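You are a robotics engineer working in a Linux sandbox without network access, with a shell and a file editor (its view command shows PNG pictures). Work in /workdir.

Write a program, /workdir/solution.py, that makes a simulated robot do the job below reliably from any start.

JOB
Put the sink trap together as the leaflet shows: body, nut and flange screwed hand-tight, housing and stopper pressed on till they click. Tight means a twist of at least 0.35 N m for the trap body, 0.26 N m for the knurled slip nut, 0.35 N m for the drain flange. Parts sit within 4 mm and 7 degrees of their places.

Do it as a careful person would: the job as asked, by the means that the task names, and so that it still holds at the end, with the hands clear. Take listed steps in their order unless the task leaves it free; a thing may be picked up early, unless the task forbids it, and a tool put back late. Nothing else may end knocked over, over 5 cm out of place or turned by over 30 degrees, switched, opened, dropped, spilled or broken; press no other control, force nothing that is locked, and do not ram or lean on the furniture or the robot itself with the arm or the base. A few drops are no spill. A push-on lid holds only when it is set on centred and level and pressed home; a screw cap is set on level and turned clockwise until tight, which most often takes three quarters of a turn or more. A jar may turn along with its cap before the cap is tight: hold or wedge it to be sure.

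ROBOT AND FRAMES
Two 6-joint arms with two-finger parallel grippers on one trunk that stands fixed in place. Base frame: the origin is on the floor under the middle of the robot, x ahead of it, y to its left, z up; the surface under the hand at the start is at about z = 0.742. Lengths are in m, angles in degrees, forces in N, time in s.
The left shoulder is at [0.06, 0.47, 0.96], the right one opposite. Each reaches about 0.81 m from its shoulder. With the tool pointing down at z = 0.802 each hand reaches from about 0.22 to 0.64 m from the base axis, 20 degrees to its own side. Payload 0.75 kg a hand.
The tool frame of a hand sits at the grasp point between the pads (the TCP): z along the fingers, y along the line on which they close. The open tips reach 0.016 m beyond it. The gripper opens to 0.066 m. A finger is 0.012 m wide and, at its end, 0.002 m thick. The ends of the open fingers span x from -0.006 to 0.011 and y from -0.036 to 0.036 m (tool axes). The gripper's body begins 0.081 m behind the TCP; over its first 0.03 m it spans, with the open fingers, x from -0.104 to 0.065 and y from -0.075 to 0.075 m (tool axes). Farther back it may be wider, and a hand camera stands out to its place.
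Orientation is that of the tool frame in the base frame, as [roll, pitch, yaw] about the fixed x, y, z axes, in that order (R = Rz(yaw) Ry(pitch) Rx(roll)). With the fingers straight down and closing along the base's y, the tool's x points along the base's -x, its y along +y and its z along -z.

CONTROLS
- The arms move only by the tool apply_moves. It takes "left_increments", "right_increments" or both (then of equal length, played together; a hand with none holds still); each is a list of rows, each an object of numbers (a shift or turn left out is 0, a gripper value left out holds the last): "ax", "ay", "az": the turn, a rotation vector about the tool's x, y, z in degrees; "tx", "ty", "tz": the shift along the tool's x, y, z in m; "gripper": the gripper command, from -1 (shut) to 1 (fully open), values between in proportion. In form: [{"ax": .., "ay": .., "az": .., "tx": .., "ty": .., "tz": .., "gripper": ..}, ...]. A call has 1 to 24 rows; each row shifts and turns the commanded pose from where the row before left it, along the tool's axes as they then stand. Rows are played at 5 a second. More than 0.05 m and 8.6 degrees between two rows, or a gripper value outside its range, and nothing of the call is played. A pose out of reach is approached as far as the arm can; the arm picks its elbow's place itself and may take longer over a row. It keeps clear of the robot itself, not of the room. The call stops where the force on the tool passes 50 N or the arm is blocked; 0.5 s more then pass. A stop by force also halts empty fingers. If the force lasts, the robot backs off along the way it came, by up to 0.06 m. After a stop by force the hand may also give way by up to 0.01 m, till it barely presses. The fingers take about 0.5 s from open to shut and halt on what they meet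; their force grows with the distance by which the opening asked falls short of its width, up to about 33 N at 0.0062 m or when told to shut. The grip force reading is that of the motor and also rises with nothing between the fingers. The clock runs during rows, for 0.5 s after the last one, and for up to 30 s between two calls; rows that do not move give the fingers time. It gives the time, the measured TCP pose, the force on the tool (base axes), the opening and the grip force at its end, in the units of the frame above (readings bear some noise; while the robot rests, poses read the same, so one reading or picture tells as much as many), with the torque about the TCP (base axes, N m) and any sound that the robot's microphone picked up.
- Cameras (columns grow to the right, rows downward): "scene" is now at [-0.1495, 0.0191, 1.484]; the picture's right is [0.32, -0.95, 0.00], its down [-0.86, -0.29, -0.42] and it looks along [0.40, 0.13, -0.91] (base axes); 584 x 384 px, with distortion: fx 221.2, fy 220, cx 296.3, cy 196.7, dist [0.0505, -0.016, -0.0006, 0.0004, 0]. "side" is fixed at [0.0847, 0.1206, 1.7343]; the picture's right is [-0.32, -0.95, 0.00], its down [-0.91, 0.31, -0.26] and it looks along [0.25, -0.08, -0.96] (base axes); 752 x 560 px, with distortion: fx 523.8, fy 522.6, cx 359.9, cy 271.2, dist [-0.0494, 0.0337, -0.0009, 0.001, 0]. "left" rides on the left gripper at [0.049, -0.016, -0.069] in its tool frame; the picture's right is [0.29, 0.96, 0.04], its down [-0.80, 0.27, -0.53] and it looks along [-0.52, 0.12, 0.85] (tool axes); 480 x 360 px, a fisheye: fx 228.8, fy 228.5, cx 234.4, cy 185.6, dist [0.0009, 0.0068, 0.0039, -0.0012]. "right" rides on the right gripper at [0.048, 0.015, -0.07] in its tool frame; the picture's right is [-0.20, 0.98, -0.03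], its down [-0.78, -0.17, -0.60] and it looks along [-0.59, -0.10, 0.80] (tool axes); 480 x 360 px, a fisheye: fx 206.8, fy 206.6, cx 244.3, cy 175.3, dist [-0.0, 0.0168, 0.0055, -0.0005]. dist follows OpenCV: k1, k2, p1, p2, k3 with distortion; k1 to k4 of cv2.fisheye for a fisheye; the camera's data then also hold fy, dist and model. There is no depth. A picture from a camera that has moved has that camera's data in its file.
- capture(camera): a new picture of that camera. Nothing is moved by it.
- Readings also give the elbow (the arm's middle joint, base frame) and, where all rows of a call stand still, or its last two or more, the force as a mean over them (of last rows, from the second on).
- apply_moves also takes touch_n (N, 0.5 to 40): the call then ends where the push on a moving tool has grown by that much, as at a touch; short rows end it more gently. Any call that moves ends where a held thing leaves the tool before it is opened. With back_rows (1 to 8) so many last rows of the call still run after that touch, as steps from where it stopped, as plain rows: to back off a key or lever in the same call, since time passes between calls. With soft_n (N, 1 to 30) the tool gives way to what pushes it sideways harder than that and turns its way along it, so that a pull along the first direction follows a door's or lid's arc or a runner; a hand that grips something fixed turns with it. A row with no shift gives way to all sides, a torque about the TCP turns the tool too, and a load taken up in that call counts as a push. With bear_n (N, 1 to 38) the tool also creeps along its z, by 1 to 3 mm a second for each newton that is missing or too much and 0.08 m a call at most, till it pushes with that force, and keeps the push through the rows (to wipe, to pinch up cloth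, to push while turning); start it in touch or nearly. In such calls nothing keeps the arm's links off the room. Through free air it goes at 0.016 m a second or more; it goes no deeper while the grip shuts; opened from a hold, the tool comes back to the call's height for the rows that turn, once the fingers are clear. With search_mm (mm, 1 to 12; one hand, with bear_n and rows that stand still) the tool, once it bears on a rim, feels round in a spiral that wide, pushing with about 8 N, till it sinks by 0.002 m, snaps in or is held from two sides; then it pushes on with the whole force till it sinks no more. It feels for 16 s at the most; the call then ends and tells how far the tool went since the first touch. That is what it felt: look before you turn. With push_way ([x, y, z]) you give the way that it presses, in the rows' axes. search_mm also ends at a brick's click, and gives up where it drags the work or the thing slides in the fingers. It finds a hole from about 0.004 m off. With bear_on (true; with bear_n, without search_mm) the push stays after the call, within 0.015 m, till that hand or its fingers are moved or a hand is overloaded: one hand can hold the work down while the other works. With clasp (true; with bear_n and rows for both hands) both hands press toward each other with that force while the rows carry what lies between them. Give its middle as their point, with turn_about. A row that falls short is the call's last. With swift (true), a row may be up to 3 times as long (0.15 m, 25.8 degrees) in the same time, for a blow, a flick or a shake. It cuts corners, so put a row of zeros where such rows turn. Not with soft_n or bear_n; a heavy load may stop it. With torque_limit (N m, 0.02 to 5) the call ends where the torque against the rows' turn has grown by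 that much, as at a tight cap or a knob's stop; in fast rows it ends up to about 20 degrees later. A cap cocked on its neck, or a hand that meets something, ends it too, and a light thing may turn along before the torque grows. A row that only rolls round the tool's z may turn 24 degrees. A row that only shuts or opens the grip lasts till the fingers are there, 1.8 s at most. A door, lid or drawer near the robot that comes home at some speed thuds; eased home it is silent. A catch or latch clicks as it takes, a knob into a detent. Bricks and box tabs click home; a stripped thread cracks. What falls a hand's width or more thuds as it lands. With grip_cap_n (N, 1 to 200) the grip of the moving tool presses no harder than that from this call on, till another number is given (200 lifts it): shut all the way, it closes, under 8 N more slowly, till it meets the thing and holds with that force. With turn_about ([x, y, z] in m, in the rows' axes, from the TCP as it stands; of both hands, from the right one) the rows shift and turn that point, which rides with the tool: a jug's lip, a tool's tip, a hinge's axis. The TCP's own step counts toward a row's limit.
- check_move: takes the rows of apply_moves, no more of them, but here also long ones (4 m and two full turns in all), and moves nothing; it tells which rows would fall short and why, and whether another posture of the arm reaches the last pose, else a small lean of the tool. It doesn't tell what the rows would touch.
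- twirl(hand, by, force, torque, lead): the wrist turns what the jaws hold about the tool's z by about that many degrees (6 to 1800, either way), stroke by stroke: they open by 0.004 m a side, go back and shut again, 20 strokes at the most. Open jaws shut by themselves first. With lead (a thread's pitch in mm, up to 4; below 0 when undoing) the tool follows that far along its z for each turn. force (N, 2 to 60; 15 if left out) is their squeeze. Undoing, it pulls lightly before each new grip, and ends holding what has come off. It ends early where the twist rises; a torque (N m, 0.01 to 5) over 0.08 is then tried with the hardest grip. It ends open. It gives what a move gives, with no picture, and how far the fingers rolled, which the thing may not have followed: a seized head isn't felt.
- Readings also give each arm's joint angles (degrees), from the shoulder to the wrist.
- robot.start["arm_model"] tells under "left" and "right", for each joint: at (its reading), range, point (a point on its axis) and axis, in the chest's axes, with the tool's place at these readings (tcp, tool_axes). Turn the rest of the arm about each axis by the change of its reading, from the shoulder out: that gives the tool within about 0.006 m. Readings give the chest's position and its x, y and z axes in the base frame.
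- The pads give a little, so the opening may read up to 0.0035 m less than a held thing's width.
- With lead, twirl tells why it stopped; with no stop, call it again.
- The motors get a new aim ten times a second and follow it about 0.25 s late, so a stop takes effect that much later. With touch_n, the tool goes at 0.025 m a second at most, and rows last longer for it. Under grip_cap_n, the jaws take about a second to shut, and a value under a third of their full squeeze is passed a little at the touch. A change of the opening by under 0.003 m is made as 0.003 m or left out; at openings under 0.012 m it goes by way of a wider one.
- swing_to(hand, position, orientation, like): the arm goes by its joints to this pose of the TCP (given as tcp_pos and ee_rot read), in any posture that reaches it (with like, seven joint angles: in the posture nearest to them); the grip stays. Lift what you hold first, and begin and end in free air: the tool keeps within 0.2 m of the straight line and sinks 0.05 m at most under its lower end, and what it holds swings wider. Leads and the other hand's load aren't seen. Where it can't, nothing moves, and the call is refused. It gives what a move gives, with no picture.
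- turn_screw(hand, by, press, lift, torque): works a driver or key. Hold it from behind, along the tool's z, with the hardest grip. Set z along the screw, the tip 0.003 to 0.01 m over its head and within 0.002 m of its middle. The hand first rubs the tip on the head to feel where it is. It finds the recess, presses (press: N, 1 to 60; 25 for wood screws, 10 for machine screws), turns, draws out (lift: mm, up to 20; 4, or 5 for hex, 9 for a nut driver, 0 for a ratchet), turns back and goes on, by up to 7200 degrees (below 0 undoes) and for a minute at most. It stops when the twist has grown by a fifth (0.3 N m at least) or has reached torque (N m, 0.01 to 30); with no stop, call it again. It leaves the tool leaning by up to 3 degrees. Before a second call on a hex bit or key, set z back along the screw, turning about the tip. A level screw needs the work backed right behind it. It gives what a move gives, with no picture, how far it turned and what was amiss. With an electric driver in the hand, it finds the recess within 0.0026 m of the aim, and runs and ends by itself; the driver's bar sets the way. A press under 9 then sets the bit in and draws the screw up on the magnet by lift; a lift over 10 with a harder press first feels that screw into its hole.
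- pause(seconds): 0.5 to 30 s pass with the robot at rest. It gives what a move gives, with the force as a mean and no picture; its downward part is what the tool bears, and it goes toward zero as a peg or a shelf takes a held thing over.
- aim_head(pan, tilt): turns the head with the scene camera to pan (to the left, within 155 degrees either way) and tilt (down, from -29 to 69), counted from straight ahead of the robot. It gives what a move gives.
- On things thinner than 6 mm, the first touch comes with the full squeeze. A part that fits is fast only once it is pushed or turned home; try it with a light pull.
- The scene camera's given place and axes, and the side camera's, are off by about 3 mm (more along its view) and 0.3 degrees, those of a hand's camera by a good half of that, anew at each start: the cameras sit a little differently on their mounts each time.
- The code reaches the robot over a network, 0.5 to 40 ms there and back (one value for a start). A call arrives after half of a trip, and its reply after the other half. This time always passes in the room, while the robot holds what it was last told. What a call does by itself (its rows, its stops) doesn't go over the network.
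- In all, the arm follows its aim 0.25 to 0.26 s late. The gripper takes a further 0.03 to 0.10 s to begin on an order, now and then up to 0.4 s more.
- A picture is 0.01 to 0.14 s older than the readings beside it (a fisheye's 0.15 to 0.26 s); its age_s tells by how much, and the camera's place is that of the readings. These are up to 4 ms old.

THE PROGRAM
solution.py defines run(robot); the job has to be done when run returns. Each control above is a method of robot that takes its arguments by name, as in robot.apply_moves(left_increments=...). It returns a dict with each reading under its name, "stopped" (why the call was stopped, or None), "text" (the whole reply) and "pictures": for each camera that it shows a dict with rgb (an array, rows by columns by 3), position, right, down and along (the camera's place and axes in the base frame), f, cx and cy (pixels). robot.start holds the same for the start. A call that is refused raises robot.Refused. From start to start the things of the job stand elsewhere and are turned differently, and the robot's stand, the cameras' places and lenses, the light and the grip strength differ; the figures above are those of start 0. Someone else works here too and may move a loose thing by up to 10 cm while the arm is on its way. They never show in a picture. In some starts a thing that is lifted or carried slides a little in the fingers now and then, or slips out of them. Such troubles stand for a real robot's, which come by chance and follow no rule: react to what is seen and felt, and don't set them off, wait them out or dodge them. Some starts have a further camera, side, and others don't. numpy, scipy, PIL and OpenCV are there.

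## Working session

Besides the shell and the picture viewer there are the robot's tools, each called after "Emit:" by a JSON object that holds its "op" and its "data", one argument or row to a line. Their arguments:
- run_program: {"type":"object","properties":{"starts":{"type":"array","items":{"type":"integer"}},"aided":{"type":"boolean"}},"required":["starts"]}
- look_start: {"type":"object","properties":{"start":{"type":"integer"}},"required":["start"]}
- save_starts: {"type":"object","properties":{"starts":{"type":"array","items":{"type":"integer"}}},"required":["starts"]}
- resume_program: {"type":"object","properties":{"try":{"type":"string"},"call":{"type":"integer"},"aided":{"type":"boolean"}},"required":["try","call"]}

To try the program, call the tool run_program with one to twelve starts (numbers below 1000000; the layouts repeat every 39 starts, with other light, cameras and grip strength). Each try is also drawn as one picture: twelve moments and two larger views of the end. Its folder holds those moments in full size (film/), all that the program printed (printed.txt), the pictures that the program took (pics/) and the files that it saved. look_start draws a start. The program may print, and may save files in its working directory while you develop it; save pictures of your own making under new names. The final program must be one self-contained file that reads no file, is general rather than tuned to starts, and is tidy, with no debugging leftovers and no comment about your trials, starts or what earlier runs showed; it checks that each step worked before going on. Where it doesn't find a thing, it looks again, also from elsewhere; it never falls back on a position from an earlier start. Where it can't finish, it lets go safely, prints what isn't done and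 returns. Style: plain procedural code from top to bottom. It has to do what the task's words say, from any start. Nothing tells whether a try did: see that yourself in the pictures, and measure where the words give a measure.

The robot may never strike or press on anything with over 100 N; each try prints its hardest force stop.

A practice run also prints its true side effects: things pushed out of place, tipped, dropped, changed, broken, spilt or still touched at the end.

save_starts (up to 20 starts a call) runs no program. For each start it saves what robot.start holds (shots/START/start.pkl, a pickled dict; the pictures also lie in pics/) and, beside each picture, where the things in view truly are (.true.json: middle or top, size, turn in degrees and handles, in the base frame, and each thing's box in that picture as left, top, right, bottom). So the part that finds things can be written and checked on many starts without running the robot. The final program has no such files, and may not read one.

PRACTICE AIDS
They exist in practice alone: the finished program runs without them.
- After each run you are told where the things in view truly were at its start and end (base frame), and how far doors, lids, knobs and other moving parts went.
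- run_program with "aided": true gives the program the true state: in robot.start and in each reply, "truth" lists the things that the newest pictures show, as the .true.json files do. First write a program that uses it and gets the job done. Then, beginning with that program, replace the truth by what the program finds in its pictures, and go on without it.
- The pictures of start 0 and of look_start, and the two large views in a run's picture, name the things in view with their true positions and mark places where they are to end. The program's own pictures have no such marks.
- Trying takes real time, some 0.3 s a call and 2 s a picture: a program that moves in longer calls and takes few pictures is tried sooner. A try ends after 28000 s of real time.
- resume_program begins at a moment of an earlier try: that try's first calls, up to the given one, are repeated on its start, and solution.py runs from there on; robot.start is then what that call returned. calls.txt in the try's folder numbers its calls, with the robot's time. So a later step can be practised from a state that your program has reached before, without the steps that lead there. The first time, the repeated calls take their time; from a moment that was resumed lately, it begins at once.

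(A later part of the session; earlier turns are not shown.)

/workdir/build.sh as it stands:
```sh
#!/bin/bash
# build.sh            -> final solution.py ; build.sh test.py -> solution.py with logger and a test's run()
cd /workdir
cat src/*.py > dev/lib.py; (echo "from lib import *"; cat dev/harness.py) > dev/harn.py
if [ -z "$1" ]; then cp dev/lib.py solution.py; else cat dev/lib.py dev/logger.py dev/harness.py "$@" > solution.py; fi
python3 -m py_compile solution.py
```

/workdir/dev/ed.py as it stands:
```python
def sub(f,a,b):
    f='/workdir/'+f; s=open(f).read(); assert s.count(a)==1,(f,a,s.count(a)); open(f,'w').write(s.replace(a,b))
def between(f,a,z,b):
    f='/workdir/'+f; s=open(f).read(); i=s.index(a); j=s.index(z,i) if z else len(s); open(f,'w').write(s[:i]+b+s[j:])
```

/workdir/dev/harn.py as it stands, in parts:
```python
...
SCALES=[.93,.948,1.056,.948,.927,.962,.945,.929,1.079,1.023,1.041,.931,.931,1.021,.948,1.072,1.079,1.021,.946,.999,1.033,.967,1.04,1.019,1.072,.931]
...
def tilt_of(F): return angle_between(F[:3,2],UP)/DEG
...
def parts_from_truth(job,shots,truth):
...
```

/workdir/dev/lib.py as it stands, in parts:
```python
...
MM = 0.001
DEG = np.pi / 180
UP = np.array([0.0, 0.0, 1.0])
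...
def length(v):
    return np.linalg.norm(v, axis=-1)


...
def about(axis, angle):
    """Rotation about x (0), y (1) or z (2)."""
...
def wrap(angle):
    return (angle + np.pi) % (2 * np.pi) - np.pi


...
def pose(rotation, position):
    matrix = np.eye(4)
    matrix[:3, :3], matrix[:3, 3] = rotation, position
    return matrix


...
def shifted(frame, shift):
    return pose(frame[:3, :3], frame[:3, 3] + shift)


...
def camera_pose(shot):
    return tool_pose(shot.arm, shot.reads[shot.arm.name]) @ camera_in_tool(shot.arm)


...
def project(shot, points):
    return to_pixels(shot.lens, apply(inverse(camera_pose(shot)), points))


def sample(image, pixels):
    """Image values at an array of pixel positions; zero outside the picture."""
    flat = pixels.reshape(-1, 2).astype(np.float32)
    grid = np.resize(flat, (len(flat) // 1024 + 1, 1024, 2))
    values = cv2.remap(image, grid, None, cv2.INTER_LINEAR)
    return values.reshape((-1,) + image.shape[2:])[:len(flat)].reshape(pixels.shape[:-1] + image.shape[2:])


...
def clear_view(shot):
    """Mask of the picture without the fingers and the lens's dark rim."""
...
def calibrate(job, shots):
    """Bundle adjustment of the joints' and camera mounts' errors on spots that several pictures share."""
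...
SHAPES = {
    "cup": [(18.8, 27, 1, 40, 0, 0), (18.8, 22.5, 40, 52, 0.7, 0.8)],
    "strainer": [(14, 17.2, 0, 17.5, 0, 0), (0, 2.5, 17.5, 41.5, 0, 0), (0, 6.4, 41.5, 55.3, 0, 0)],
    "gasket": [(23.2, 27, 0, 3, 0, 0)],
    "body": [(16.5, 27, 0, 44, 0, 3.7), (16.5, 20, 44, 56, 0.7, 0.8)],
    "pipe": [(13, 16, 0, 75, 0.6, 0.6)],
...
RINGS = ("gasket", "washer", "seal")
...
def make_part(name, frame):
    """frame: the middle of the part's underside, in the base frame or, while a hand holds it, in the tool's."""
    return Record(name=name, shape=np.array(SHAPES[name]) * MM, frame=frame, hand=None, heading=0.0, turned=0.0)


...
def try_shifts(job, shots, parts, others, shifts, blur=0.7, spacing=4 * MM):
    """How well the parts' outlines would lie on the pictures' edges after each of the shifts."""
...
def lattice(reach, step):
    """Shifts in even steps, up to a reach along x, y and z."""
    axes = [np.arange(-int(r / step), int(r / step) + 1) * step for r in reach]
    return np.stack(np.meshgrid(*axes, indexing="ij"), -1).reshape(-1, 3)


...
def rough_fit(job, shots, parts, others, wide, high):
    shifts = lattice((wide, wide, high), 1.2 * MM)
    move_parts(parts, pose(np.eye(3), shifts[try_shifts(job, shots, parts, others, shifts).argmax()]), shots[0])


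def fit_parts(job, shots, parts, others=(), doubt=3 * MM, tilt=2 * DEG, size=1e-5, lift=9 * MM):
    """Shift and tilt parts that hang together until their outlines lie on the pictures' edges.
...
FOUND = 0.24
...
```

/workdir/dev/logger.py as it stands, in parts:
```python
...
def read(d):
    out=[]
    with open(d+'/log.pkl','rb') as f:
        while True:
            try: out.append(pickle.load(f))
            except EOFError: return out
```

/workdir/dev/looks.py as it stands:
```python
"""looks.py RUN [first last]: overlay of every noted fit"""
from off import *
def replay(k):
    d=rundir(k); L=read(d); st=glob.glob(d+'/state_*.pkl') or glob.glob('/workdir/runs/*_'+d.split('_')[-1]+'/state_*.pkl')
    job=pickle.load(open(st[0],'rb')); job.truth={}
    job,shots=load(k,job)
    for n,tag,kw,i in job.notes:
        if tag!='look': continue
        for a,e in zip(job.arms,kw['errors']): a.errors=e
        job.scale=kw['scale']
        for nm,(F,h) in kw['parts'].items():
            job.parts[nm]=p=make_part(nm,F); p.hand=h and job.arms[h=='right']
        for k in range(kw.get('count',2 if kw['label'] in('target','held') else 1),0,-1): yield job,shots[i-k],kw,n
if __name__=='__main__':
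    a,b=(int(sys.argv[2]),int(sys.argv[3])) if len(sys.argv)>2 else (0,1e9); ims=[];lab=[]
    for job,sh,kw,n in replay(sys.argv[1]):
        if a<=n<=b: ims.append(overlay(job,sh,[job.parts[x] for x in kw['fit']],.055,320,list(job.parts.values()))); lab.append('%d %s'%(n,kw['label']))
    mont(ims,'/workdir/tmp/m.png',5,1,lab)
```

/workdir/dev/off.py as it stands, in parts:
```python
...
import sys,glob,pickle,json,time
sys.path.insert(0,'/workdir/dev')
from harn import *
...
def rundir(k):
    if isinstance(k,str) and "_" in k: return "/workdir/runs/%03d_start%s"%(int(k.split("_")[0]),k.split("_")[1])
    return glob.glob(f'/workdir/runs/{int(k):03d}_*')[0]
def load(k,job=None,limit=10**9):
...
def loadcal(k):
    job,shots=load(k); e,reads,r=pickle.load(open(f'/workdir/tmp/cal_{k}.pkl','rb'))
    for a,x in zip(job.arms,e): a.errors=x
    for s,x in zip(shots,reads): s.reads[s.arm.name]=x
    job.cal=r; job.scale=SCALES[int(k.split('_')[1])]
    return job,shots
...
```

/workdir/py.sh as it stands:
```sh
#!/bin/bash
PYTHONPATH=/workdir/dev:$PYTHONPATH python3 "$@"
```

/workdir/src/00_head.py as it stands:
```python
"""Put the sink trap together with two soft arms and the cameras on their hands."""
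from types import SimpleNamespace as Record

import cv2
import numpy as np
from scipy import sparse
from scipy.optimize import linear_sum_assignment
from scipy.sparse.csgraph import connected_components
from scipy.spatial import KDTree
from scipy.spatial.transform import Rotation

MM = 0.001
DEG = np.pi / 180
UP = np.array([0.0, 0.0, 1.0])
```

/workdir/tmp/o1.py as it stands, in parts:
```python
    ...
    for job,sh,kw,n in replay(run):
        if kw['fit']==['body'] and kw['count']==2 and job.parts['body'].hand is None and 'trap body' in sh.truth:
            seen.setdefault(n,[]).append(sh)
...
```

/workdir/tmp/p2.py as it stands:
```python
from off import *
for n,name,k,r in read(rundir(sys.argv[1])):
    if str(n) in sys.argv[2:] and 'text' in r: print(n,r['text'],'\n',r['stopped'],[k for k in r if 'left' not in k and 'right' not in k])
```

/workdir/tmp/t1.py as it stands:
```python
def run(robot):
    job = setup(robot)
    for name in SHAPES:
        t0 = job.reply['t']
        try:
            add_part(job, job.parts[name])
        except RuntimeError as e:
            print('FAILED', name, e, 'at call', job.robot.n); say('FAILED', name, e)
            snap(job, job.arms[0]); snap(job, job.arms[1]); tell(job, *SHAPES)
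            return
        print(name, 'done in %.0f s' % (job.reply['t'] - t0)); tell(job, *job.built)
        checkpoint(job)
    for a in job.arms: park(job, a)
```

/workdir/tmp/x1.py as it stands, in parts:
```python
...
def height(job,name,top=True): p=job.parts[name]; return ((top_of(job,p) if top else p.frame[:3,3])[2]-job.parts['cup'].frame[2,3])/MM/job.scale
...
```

View /workdir/tmp/m.png

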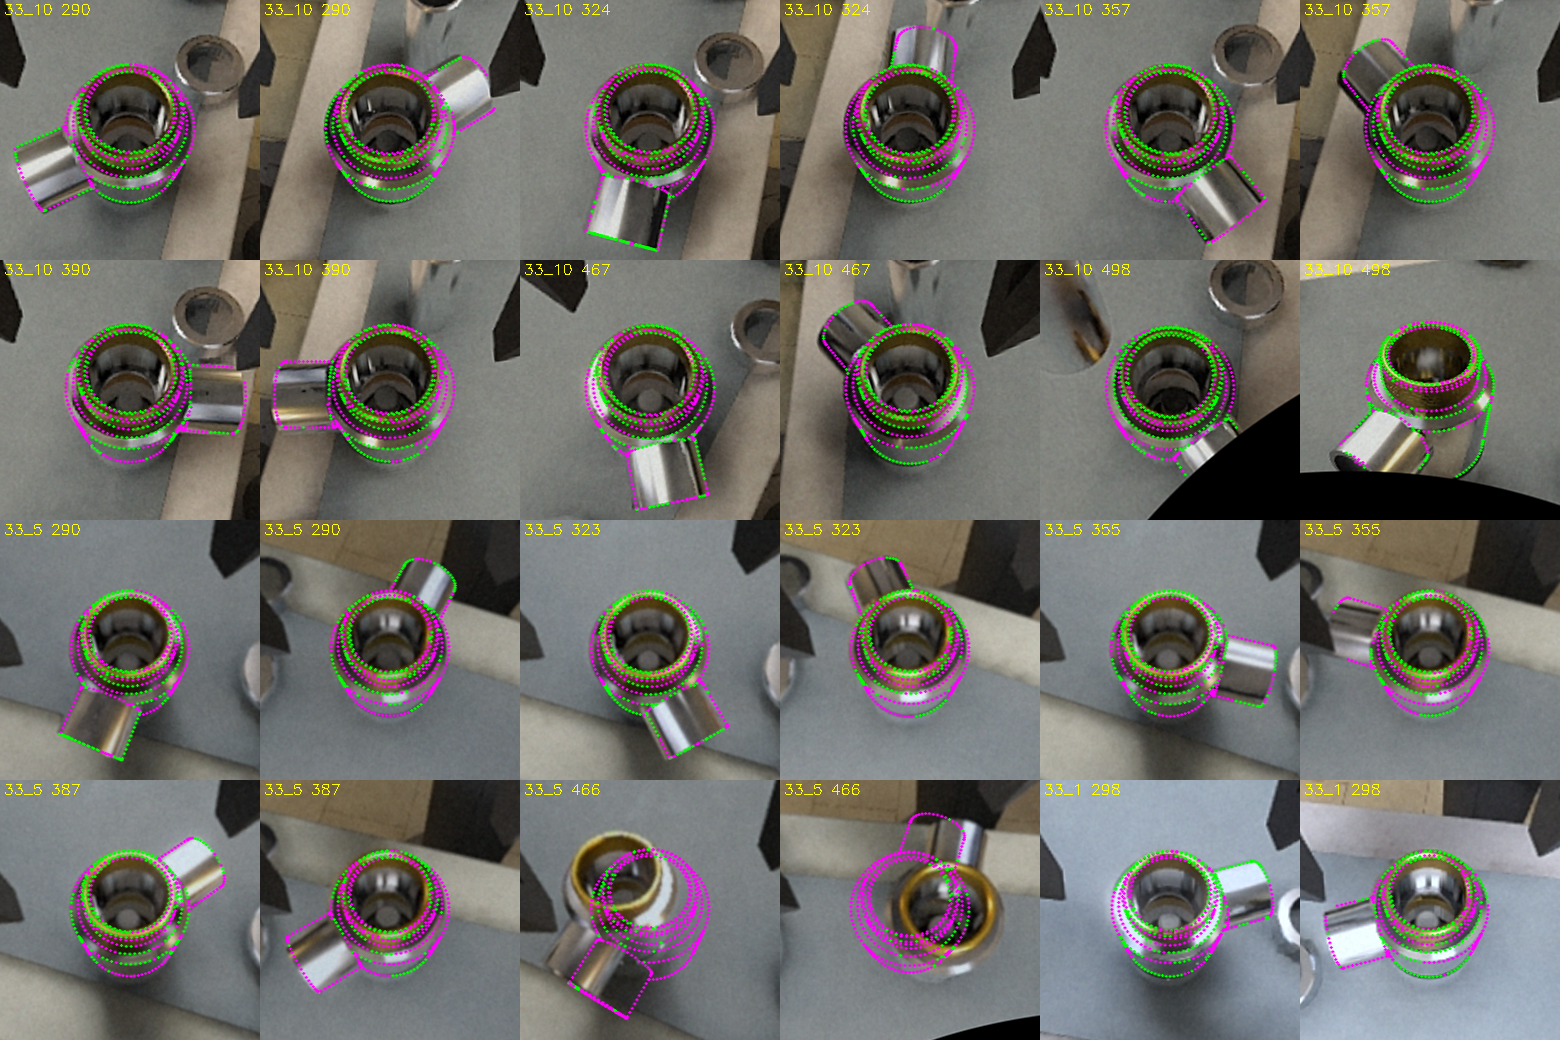

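```bash
cd /workdir && cat > tmp/o2.py <<'E'
from looks import *
import copy
def outlet_part(job, body, angle, r=15, e=47.5, z=28, ri=11.5, b=25):
    frame = body.frame @ pose(about(2, angle) @ about(1, np.pi / 2), z * MM * job.scale * UP)
    return Record(name="outlet", shape=np.array([(ri,r,b,e,0,0)])*MM, frame=frame, hand=None)
D=[]
for run in ('33_10','33_5','33_1'):
    seen={}
    for job,sh,kw,n in replay(run):
        if kw['fit']==['body'] and kw['count']==2 and job.parts['body'].hand is None and 'trap body' in sh.truth and n<460:
            seen.setdefault(n,[]).append(sh)
            if len(seen[n])==2: D.append((job,seen[n],job.parts['body'],(sh.truth['trap body']['yaw']+90)*DEG))
def ev(**k): return np.mean([max(try_shifts(j,s,[outlet_part(j,b,a+d*DEG,**k)],[b],np.zeros((1,3)),1.0,2*MM)[0] for d in (-2,0,2)) for j,s,b,a in D])
cur=dict(r=15,e=47.5,z=28,b=25)
for it in range(2):
  for key,vals in dict(r=(13,13.5,14,14.5,15,15.5,16),e=(46,46.5,47,47.5,48,48.5,49),z=(25,26,27,28,29,30),b=(15,20,22,23,25,27)).items():
    v=[ev(**{**cur,key:x}) for x in vals]; cur[key]=vals[int(np.argmax(v))]; print(key,vals,np.array(v))
print(cur)
A=np.arange(72)*5*DEG
for j,s,b,t in D:
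    sc=np.array([try_shifts(j,s,[outlet_part(j,b,a,**cur)],[b],np.zeros((1,3)),1.0,2*MM)[0] for a in A]); a=A[sc.argmax()]
    print('%.0f %.2f %.2f'%(wrap(a-t)/DEG,sc.max(),sc[abs(wrap(A-a))>30*DEG].max()))
E
./py.sh tmp/o2.py; grep -v ' down ' runs/033_start1/trace.txt | tail -75 | cut -c1-170 | awk 'NR%2==0'; ./py.sh tmp/p2.py 33_10 468 | cut -c1-600 | head
```

```text
r (13, 13.5, 14, 14.5, 15, 15.5, 16) [ 0.28  0.27  0.27  0.26  0.25  0.23  0.21]
e (46, 46.5, 47, 47.5, 48, 48.5, 49) [ 0.14  0.19  0.24  0.28  0.29  0.29  0.27]
z (25, 26, 27, 28, 29, 30) [ 0.24  0.26  0.27  0.29  0.30  0.31]
b (15, 20, 22, 23, 25, 27) [ 0.32  0.35  0.35  0.34  0.31  0.23]
r (13, 13.5, 14, 14.5, 15, 15.5, 16) [ 0.35  0.34  0.31  0.30  0.28  0.25  0.21]
e (46, 46.5, 47, 47.5, 48, 48.5, 49) [ 0.20  0.26  0.31  0.35  0.35  0.33  0.31]
z (25, 26, 27, 28, 29, 30) [ 0.27  0.29  0.32  0.33  0.34  0.35]
b (15, 20, 22, 23, 25, 27) [ 0.32  0.35  0.35  0.34  0.31  0.23]
{'r': 13, 'e': 48, 'z': 30, 'b': 20}
1 0.32 0.07
1 0.34 0.05
2 0.29 0.06
1 0.32 0.06
-2 0.40 0.10
-2 0.27 0.06
3 0.35 0.09
-1 0.28 0.09
0 0.46 0.05
1 0.26 0.03
0 0.30 0.04
3 0.35 0.12
434 bear 0 | z 77.6 gap 50.2 F [-1.00  0.53  1.77] Mz -0.01 
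436 tighten -141.88 0.36 -0.05 | z 152.3 gap 36.3 F [-1.00 -1.60 -9.90] Mz 0.02 
438 tighten -128.08 0.57 -0.03 | z 152.4 gap 36.3 F [ 1.40  1.70 -8.40] Mz 0.03 
440 tighten -114.09 0.58 0.01 | z 152.4 gap 36.3 F [ 1.10  1.80 -8.40] Mz 0.08 
442 tighten -100.2 0.68 0.0 | z 152.5 gap 36.3 F [ 0.50  1.10 -8.00] Mz 0.04 
444 tighten -86.17 0.66 -0.02 | z 152.5 gap 36.3 F [ 0.00  0.90 -8.00] Mz 0.03 
446 tighten -71.99 0.47 -0.03 | z 152.5 gap 36.3 F [ 2.40  3.90 -7.70] Mz 0.03 
448 tighten -58.28 0.76 -0.02 | z 153.1 gap 36.3 F [ 0.40  0.20 -8.90] Mz 0.07 
450 tighten -44.09 0.58 0.01 | z 153.1 gap 36.3 F [-0.70 -0.30 -8.80] Mz 0.03 
452 tighten -29.98 0.47 -0.03 | z 153.1 gap 36.3 F [ 1.90  2.80 -8.20] Mz 0.04 
454 tighten -16.08 0.56 -0.02 | z 153.1 gap 36.3 F [ 1.50  2.20 -7.30] Mz 0.06 
456 tighten -2.28 0.76 0.01 | z 152.9 gap 36.3 F [ 0.30  1.00 -9.30] Mz 0.05 
458 tighten 11.83 0.66 -0.02 | z 152.9 gap 36.3 F [ 1.80  1.90 -7.20] Mz 0.01 
460 tighten 25.72 0.76 -0.03 | z 153.6 gap 36.3 F [-1.80 -2.20 -9.90] Mz 0.06 
462 tighten 39.65 0.84 -0.08 | z 153.4 gap 36.3 F [ 1.70  2.10 -9.80] Mz 0.05 
464 tighten 53.61 0.88 -0.06 | z 153.4 gap 36.3 F [ 1.40  2.90 -8.60] Mz 0.08 
466 tighten 67.62 0.87 -0.04 | z 153.5 gap 36.3 F [-1.80 -1.20 -9.70] Mz 0.07 
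468 tighten 81.71 0.77 -0.01 | z 153.6 gap 36.3 F [-0.20 -0.20 -7.70] Mz 0.07 
470 tighten 95.84 0.65 0.01 | z 153.6 gap 36.3 F [ 0.30  0.30 -9.20] Mz 0.04 
472 tighten 109.63 0.86 -0.05 | z 153.6 gap 36.3 F [-0.60 -1.20 -8.90] Mz 0.05 
474 tighten 123.73 0.76 -0.05 | z 153.6 gap 36.3 F [-0.50  1.40 -8.50] Mz 0.03 
476 tighten 137.53 0.96 -0.03 | z 153.8 gap 36.3 F [ 1.10  0.80 -5.70] Mz 0.08 
478 tighten 151.72 0.76 -0.04 | z 153.8 gap 36.3 F [ 3.80  4.90 -6.20] Mz 0.04 
480 bear 0 | z 153.5 gap 36.3 F [ 2.48  2.51 -2.74] Mz -0.02 
501 fit body x1  score 0.42 moved [-0.03 -0.04  0.03] tilt [ 0.00 -0.00] z 42.8 | err [-0.19 -0.68  0.69] ttilt 0 yaw 45.0
516 shut w 38.1 | z 88.3 gap 36.0 F [-0.58 -0.42  2.60] Mz 0.00 
523 fit cup x1  score 0.47 moved [-1.53  1.35  1.22] tilt [-0.00  0.00] z 61.5 | err [ 0.50 -0.96  1.65] ttilt 1 yaw 126.0
538 bear 0 | z 77.8 gap 50.5 F [ 0.39 -0.98 -0.56] Mz -0.03 
540 tighten -150.21 3.82 -0.49 | z 149.5 gap 35.6 F [ 4.20  5.00 -6.20] Mz 0.52 
542 tighten -145.4 3.0 -0.39 | z 149.6 gap 36.0 F [ 5.00  5.10 -6.00] Mz 0.45 
544 tighten -138.88 0.49 -0.04 | z 150.4 gap 35.3 F [ 4.60  3.70 -5.60] Mz 0.04 
FAILED body the right arm was stopped: stopped in row 2 (right hand): the held thing left the tool; the commanded pose is now the measured one
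  true strainer [ 0.00 -1.05  7.80] yaw 8.0 tilt 1 @ 568
  true body [  0.39   0.71  42.12] yaw 41.0 tilt 1 @ 568
  true washer [  13.66  307.78    7.24] yaw 83.0 tilt 0 @ 568
  true housing [ -32.56 -247.91   -0.85] yaw -160.0 tilt 0 @ 568
  true flange [204.84  65.13  -0.26] yaw -96.0 tilt 0 @ 568
468 t: 526.6
left_tcp_pos: [0.3504, 0.0453, 0.8968]
left_ee_rot: [-177.1, -1.3, -82.3]
left_wrist_force: [3.8, -4.9, -1.2]
left_moment: [0.1, 0.06, 0.02]
left_finger_gap: 0.066
left_gripper_force: 0.0
left_joint angles: [56.4, 33.9, 0.0, 71.4, -2.2, 72.2, 154.7]
left_elbow: [0.1801, 0.289, 1.1762]
right_tcp_pos: [0.4958, -0.1311, 0.8665]
```

```bash
cd /workdir && cat > src/55_find.py <<'E'


# ---------------------------------------------------------------- finding the parts

MIDDLE = np.array([0.43, 0.02, 0.0])
REACH = (0.25, 0.49, 0)
RAIL = 7.5 * MM


def nearest_views(shots, point, count=6):
    views = [shot for shot in shots if sample(clear_view(shot), project(shot, point[None]))[0] > 0]
    return sorted(views, key=lambda shot: length(camera_pose(shot)[:3, 3] - point))[:count]


def measure_seal(job, shots):
    """The red seal is told by its colour. It gives the parts' size and, lying on its rails, the board's height."""
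    places = MIDDLE + 0.76 * UP + lattice(REACH, 5 * MM)
    redness = np.zeros(len(places))
    for shot in shots:
        red, green, blue = (shot.rgb.astype(np.float32) + 15).transpose(2, 0, 1)
        mask = (red > 1.9 * green) & (red > 1.9 * blue) & (clear_view(shot) > 0)
        redness += sample(cv2.GaussianBlur(np.float32(mask), (0, 0), 14), project(shot, places))
    fits = []
    for job.scale in np.arange(0.9, 1.11, 0.04):
        seal = make_part("seal", pose(np.eye(3), places[redness.argmax()]))
        views, shifts = nearest_views(shots, seal.frame[:3, 3]), lattice((0.026, 0.026, 0.03), 2.5 * MM)
        seal.frame[:3, 3] += shifts[try_shifts(job, views, [seal], (), shifts, 1.2, 10 * MM).argmax()]
        fits.append((fit_parts(job, views, [seal], doubt=2 * MM, size=0.03), job.scale, seal.frame[2, 3] - RAIL))
    score, job.scale, job.board = max(fits)
    if score < FOUND:
        raise RuntimeError("the seal doesn't show")


def resting_frames(job, part):
    """The ways in which a part can lie on a level top, with its middle over the origin; upright comes first."""
    frames = [np.eye(4)]
    if part.name in RINGS:
        return [shifted(frames[0], RAIL * UP)] + frames
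    corners = np.array([(radius, z) for radius, *ends in part.shape[:, 1:4] for z in ends]) * job.scale
    hull = ConvexHull(np.vstack([corners, corners * [-1, 1]]))
    for (x, z, offset), side in zip(hull.equations, hull.points[hull.simplices]):
        if x > -0.01 and z > -0.99 and length(side[0] - side[1]) > 12 * MM:
            for yaw in np.arange(24 if z < 0.99 else 1) * 15 * DEG:
                rotation = about(2, yaw) @ about(1, np.arctan2(x, -z))
                frames.append(pose(rotation, [*-rotation[:2, 2] * corners[-1, 1] / 2, -offset]))
    return frames


def examine(job, shots, name, frame):
    """Fit a part to the pictures near a frame: the score, and the frame. It is kept level unless tilting is
    clearly better."""
    part, views = make_part(name, frame), nearest_views(shots, frame[:3, 3] + 20 * MM * UP)
    if len(views) < 2:
        return 0.0, frame
    rough_fit(job, views, [part], (), 4 * MM, 7.5 * MM)
    level = fit_parts(job, views, [part], doubt=1.5 * MM, tilt=0.01 * DEG), part.frame
    tilted = fit_parts(job, views, [part], doubt=3.5 * MM, tilt=10 * DEG), part.frame
    return tilted if tilted[0] > level[0] + 0.03 else level


def search(job, shots, name, frames, taken=()):
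    """Scores and frames of the likeliest places of a part all over the table, apart from places that are taken."""
    shifts, found = lattice((0.031, 0.031, 0), 3 * MM), []
    for tile in MIDDLE + job.board * UP + lattice(REACH, 0.06):
        views = nearest_views(shots, tile + 20 * MM * UP, 4)
        free = shifts[np.all([length((tile + shifts - spot)[:, :2]) > 30 * MM for spot in [*taken, -UP]], 0)]
        for frame in frames if len(free) else ():
            scores = try_shifts(job, views, [make_part(name, shifted(frame, tile))], (), free, 1.2, 7 * MM)
            found.append((scores.max(), shifted(frame, tile + free[scores.argmax()])))
    found.sort(key=lambda place: -place[0])
    return found


E
cat >> src/55_find.py <<'E'
def map_surroundings(job, points):
    """Keep the spots of the leaflet and other scenery, the rails' place, and how far the board surely goes."""
    places = np.array([part.frame[:3, 3] for part in job.parts.values()])
    above = points[:, 2] - job.board
    apart = KDTree(places[:, :2]).query(points[:, :2])[0]
    points = points[(above > 0.02) & (above < 0.27) & (points[:, 0] > 0.3) & ((apart > 0.06) | (above > 0.1))]
    job.scenery = KDTree(points[KDTree(points).query(points, 5)[0][:, 4] < 0.04])
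    job.rails = [job.parts[name].frame[:3, 3].copy() for name in RINGS]
    corners = cv2.convexHull(np.float32(places[places[:, 2] > job.board - 2.5 * MM, :2]))[:, 0]
    job.board_outline = np.c_[corners, np.full(len(corners), job.board)]
E
sed -i 's/from scipy.spatial import KDTree/from scipy.spatial import ConvexHull, KDTree/' src/00_head.py
./build.sh tmp/t1.py
cat > tmp/cal2.py <<'E'
from off import *
for k in sys.argv[1:]:
    job,shots=load(k,limit=28); t=time.time(); r=calibrate(job,shots)
    pickle.dump(([a.errors for a in job.arms],[s.reads[s.arm.name] for s in shots],r),open(f'/workdir/tmp/cal_{k}.pkl','wb')); print(k,r.miss,len(r.points),time.time()-t)
E
./py.sh tmp/cal2.py 33_1 33_10 33_5; ls runs | tail -8
python3 - <<'E'
import sys; sys.path.insert(0,'/workdir/dev')
from ed import *
sub('dev/off.py',"job,shots=load(k); e,reads","job,shots=load(k,limit=28); e,reads")
E
cat > tmp/d1.py <<'E'
from off import *
for k in sys.argv[1:]:
    job,shots=loadcal(k); truth={t['name']:t for t in read(rundir(k))[0][3].get('truth',[])}; truth={**job.truth,**truth}
    parts_from_truth(job,shots,truth); T={n:p.frame for n,p in job.parts.items()}; s0,b0=job.scale,job.board
    t=time.time(); measure_seal(job,shots); print(k,len(shots),'scale %.3f (%.3f) board %.1f'%(job.scale,SCALES[int(k.split('_')[1])],(job.board-b0)/MM),'%.1fs'%(time.time()-t))
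    for n in SHAPES:
        t=time.time(); f=search(job,shots,n,resting_frames(job,make_part(n,None))[:1])[:6]; t1=time.time()-t
        def who(F):
            m=min(T,key=lambda m:length((T[m]-F)[:2,3])); d=length((T[m]-F)[:2,3])/MM
            return ('*' if m==n else m[:4])+'%d'%d if d<35 else '-'
        out=[]
        for sc,F in f:
            e,G=examine(job,shots,n,F); out.append('%s %.2f>%.2f'%(who(G),sc,e)+(' t%d'%tilt_of(G) if tilt_of(G)>1 else ''))
        print('  %-8s %.1fs %.1fs'%(n,t1,time.time()-t-t1),' | '.join(out),flush=True)
E
./py.sh tmp/d1.py 33_1 8_0
```

```text
33_1 0.18286152244513607 512 1.3401758670806885
33_10 0.22554719649584418 353 1.2201511859893799
33_5 0.22681316492278078 670 1.432222604751587
030_start2
031_start2
032_start10
032_start2
032_start5
033_start1
033_start10
033_start5
33_1 28 scale 0.952 (0.948) board -0.0 1.8s
  cup      2.5s 2.6s *0 0.37>0.52 | body6 0.29>0.34 t6 | body8 0.22>0.36 t8 | hous0 0.20>0.33 | hous3 0.17>0.33 t1 | *0 0.16>0.51
  strainer 1.7s 1.7s *0 0.36>0.65 | wash2 0.23>0.33 | nut1 0.19>0.21 | seal9 0.18>0.23 | flan6 0.14>0.16 | stop5 0.13>0.19
  gasket   1.6s 1.5s seal0 0.46>0.39 | *0 0.32>0.61 | stop0 0.27>0.38 | flan1 0.24>0.28 | flan1 0.22>0.28 | nut2 0.22>0.29
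  body     2.3s 2.6s *0 0.31>0.44 | cup1 0.31>0.35 | *2 0.23>0.44 t3 | hous0 0.18>0.31 | hous7 0.17>0.32 t6 | cup3 0.15>0.33 t3
  pipe     1.7s 1.6s *0 0.23>0.45 | body7 0.17>0.31 | hous12 0.14>0.22 | body8 0.12>0.31 | - 0.12>0.14 | - 0.12>0.12
  washer   1.5s 1.4s *0 0.45>0.59 | stra2 0.35>0.39 | seal0 0.34>0.39 | nut1 0.30>0.25 | stop7 0.24>0.22 | seal7 0.22>0.27
  nut      1.9s 1.9s seal3 0.38>0.36 | *0 0.32>0.48 | stop0 0.27>0.32 | gask0 0.25>0.42 t9 | hous2 0.25>0.35 t6 | hous1 0.24>0.34
  housing  2.6s 2.8s *0 0.45>0.57 | *0 0.39>0.57 | body7 0.31>0.30 | cup0 0.27>0.37 | *0 0.21>0.57 t1 | *0 0.21>0.57 t1
  seal     1.7s 1.6s *0 0.48>0.70 | flan2 0.25>0.31 t6 | gask0 0.24>0.42 t4 | nut3 0.24>0.25 | flan2 0.23>0.31 t6 | hous1 0.22>0.30 t16
  flange   2.2s 2.2s *0 0.41>0.52 | *0 0.36>0.52 | hous0 0.27>0.36 t5 | hous0 0.26>0.36 t5 | seal0 0.25>0.33 | hous4 0.22>0.35 t10
  stopper  1.8s 1.8s *0 0.38>0.55 | seal3 0.37>0.40 | hous2 0.33>0.40 t9 | hous2 0.31>0.40 t9 | hous3 0.28>0.35 | cup7 0.27>0.38 t7
8_0 28 scale 0.933 (0.930) board 0.1 1.8s
  cup      3.0s 3.1s *0 0.34>0.48 | body1 0.34>0.35 t4 | body1 0.33>0.35 t4 | hous0 0.25>0.30 t8 | body2 0.15>0.35 t7 | - 0.13>0.18
  strainer 1.8s 1.9s *0 0.38>0.62 | *0 0.22>0.62 | nut1 0.21>0.22 | wash1 0.21>0.31 | seal4 0.19>0.26 | hous13 0.18>0.21
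  gasket   1.8s 1.7s seal0 0.43>0.44 | *0 0.40>0.65 | hous13 0.30>0.28 t11 | nut2 0.30>0.28 | nut3 0.28>0.25 t8 | cup11 0.24>0.26
  body     2.8s 3.2s *0 0.39>0.43 | *0 0.34>0.43 | cup0 0.30>0.33 | hous1 0.23>0.32 t5 | *1 0.15>0.37 t1 | *0 0.14>0.39 t1
  pipe     2.0s 2.0s *0 0.30>0.48 | body0 0.15>0.22 | hous10 0.14>0.16 | cup12 0.14>0.20 | - 0.13>0.22 | - 0.13>0.11
  washer   1.9s 1.6s *0 0.41>0.53 | stra2 0.34>0.37 | seal0 0.32>0.39 | nut3 0.31>0.26 | stra2 0.27>0.36 | hous9 0.27>0.38 t7
  nut      2.2s 2.0s seal3 0.36>0.34 | hous3 0.33>0.34 t10 | *0 0.32>0.48 | gask0 0.28>0.37 | *8 0.28>0.21 | seal3 0.25>0.35
  housing  2.7s 3.0s *0 0.37>0.51 t10 | body0 0.29>0.34 t2 | nut2 0.25>0.22 t2 | body0 0.24>0.34 t2 | cup1 0.24>0.39 t4 | flan1 0.20>0.18
  seal     1.9s 1.8s *0 0.48>0.68 | gask0 0.31>0.39 | hous13 0.29>0.25 | nut4 0.27>0.27 | nut4 0.26>0.25 | cup7 0.24>0.25
  flange   2.4s 2.4s *0 0.40>0.45 | hous3 0.31>0.27 | seal0 0.24>0.35 | nut5 0.23>0.16 | nut3 0.22>0.19 | seal0 0.21>0.35
  stopper  1.9s 1.8s hous3 0.38>0.37 t11 | seal3 0.37>0.38 | *0 0.33>0.38 | seal3 0.29>0.42 | nut7 0.27>0.22 | nut6 0.27>0.25 t9
```

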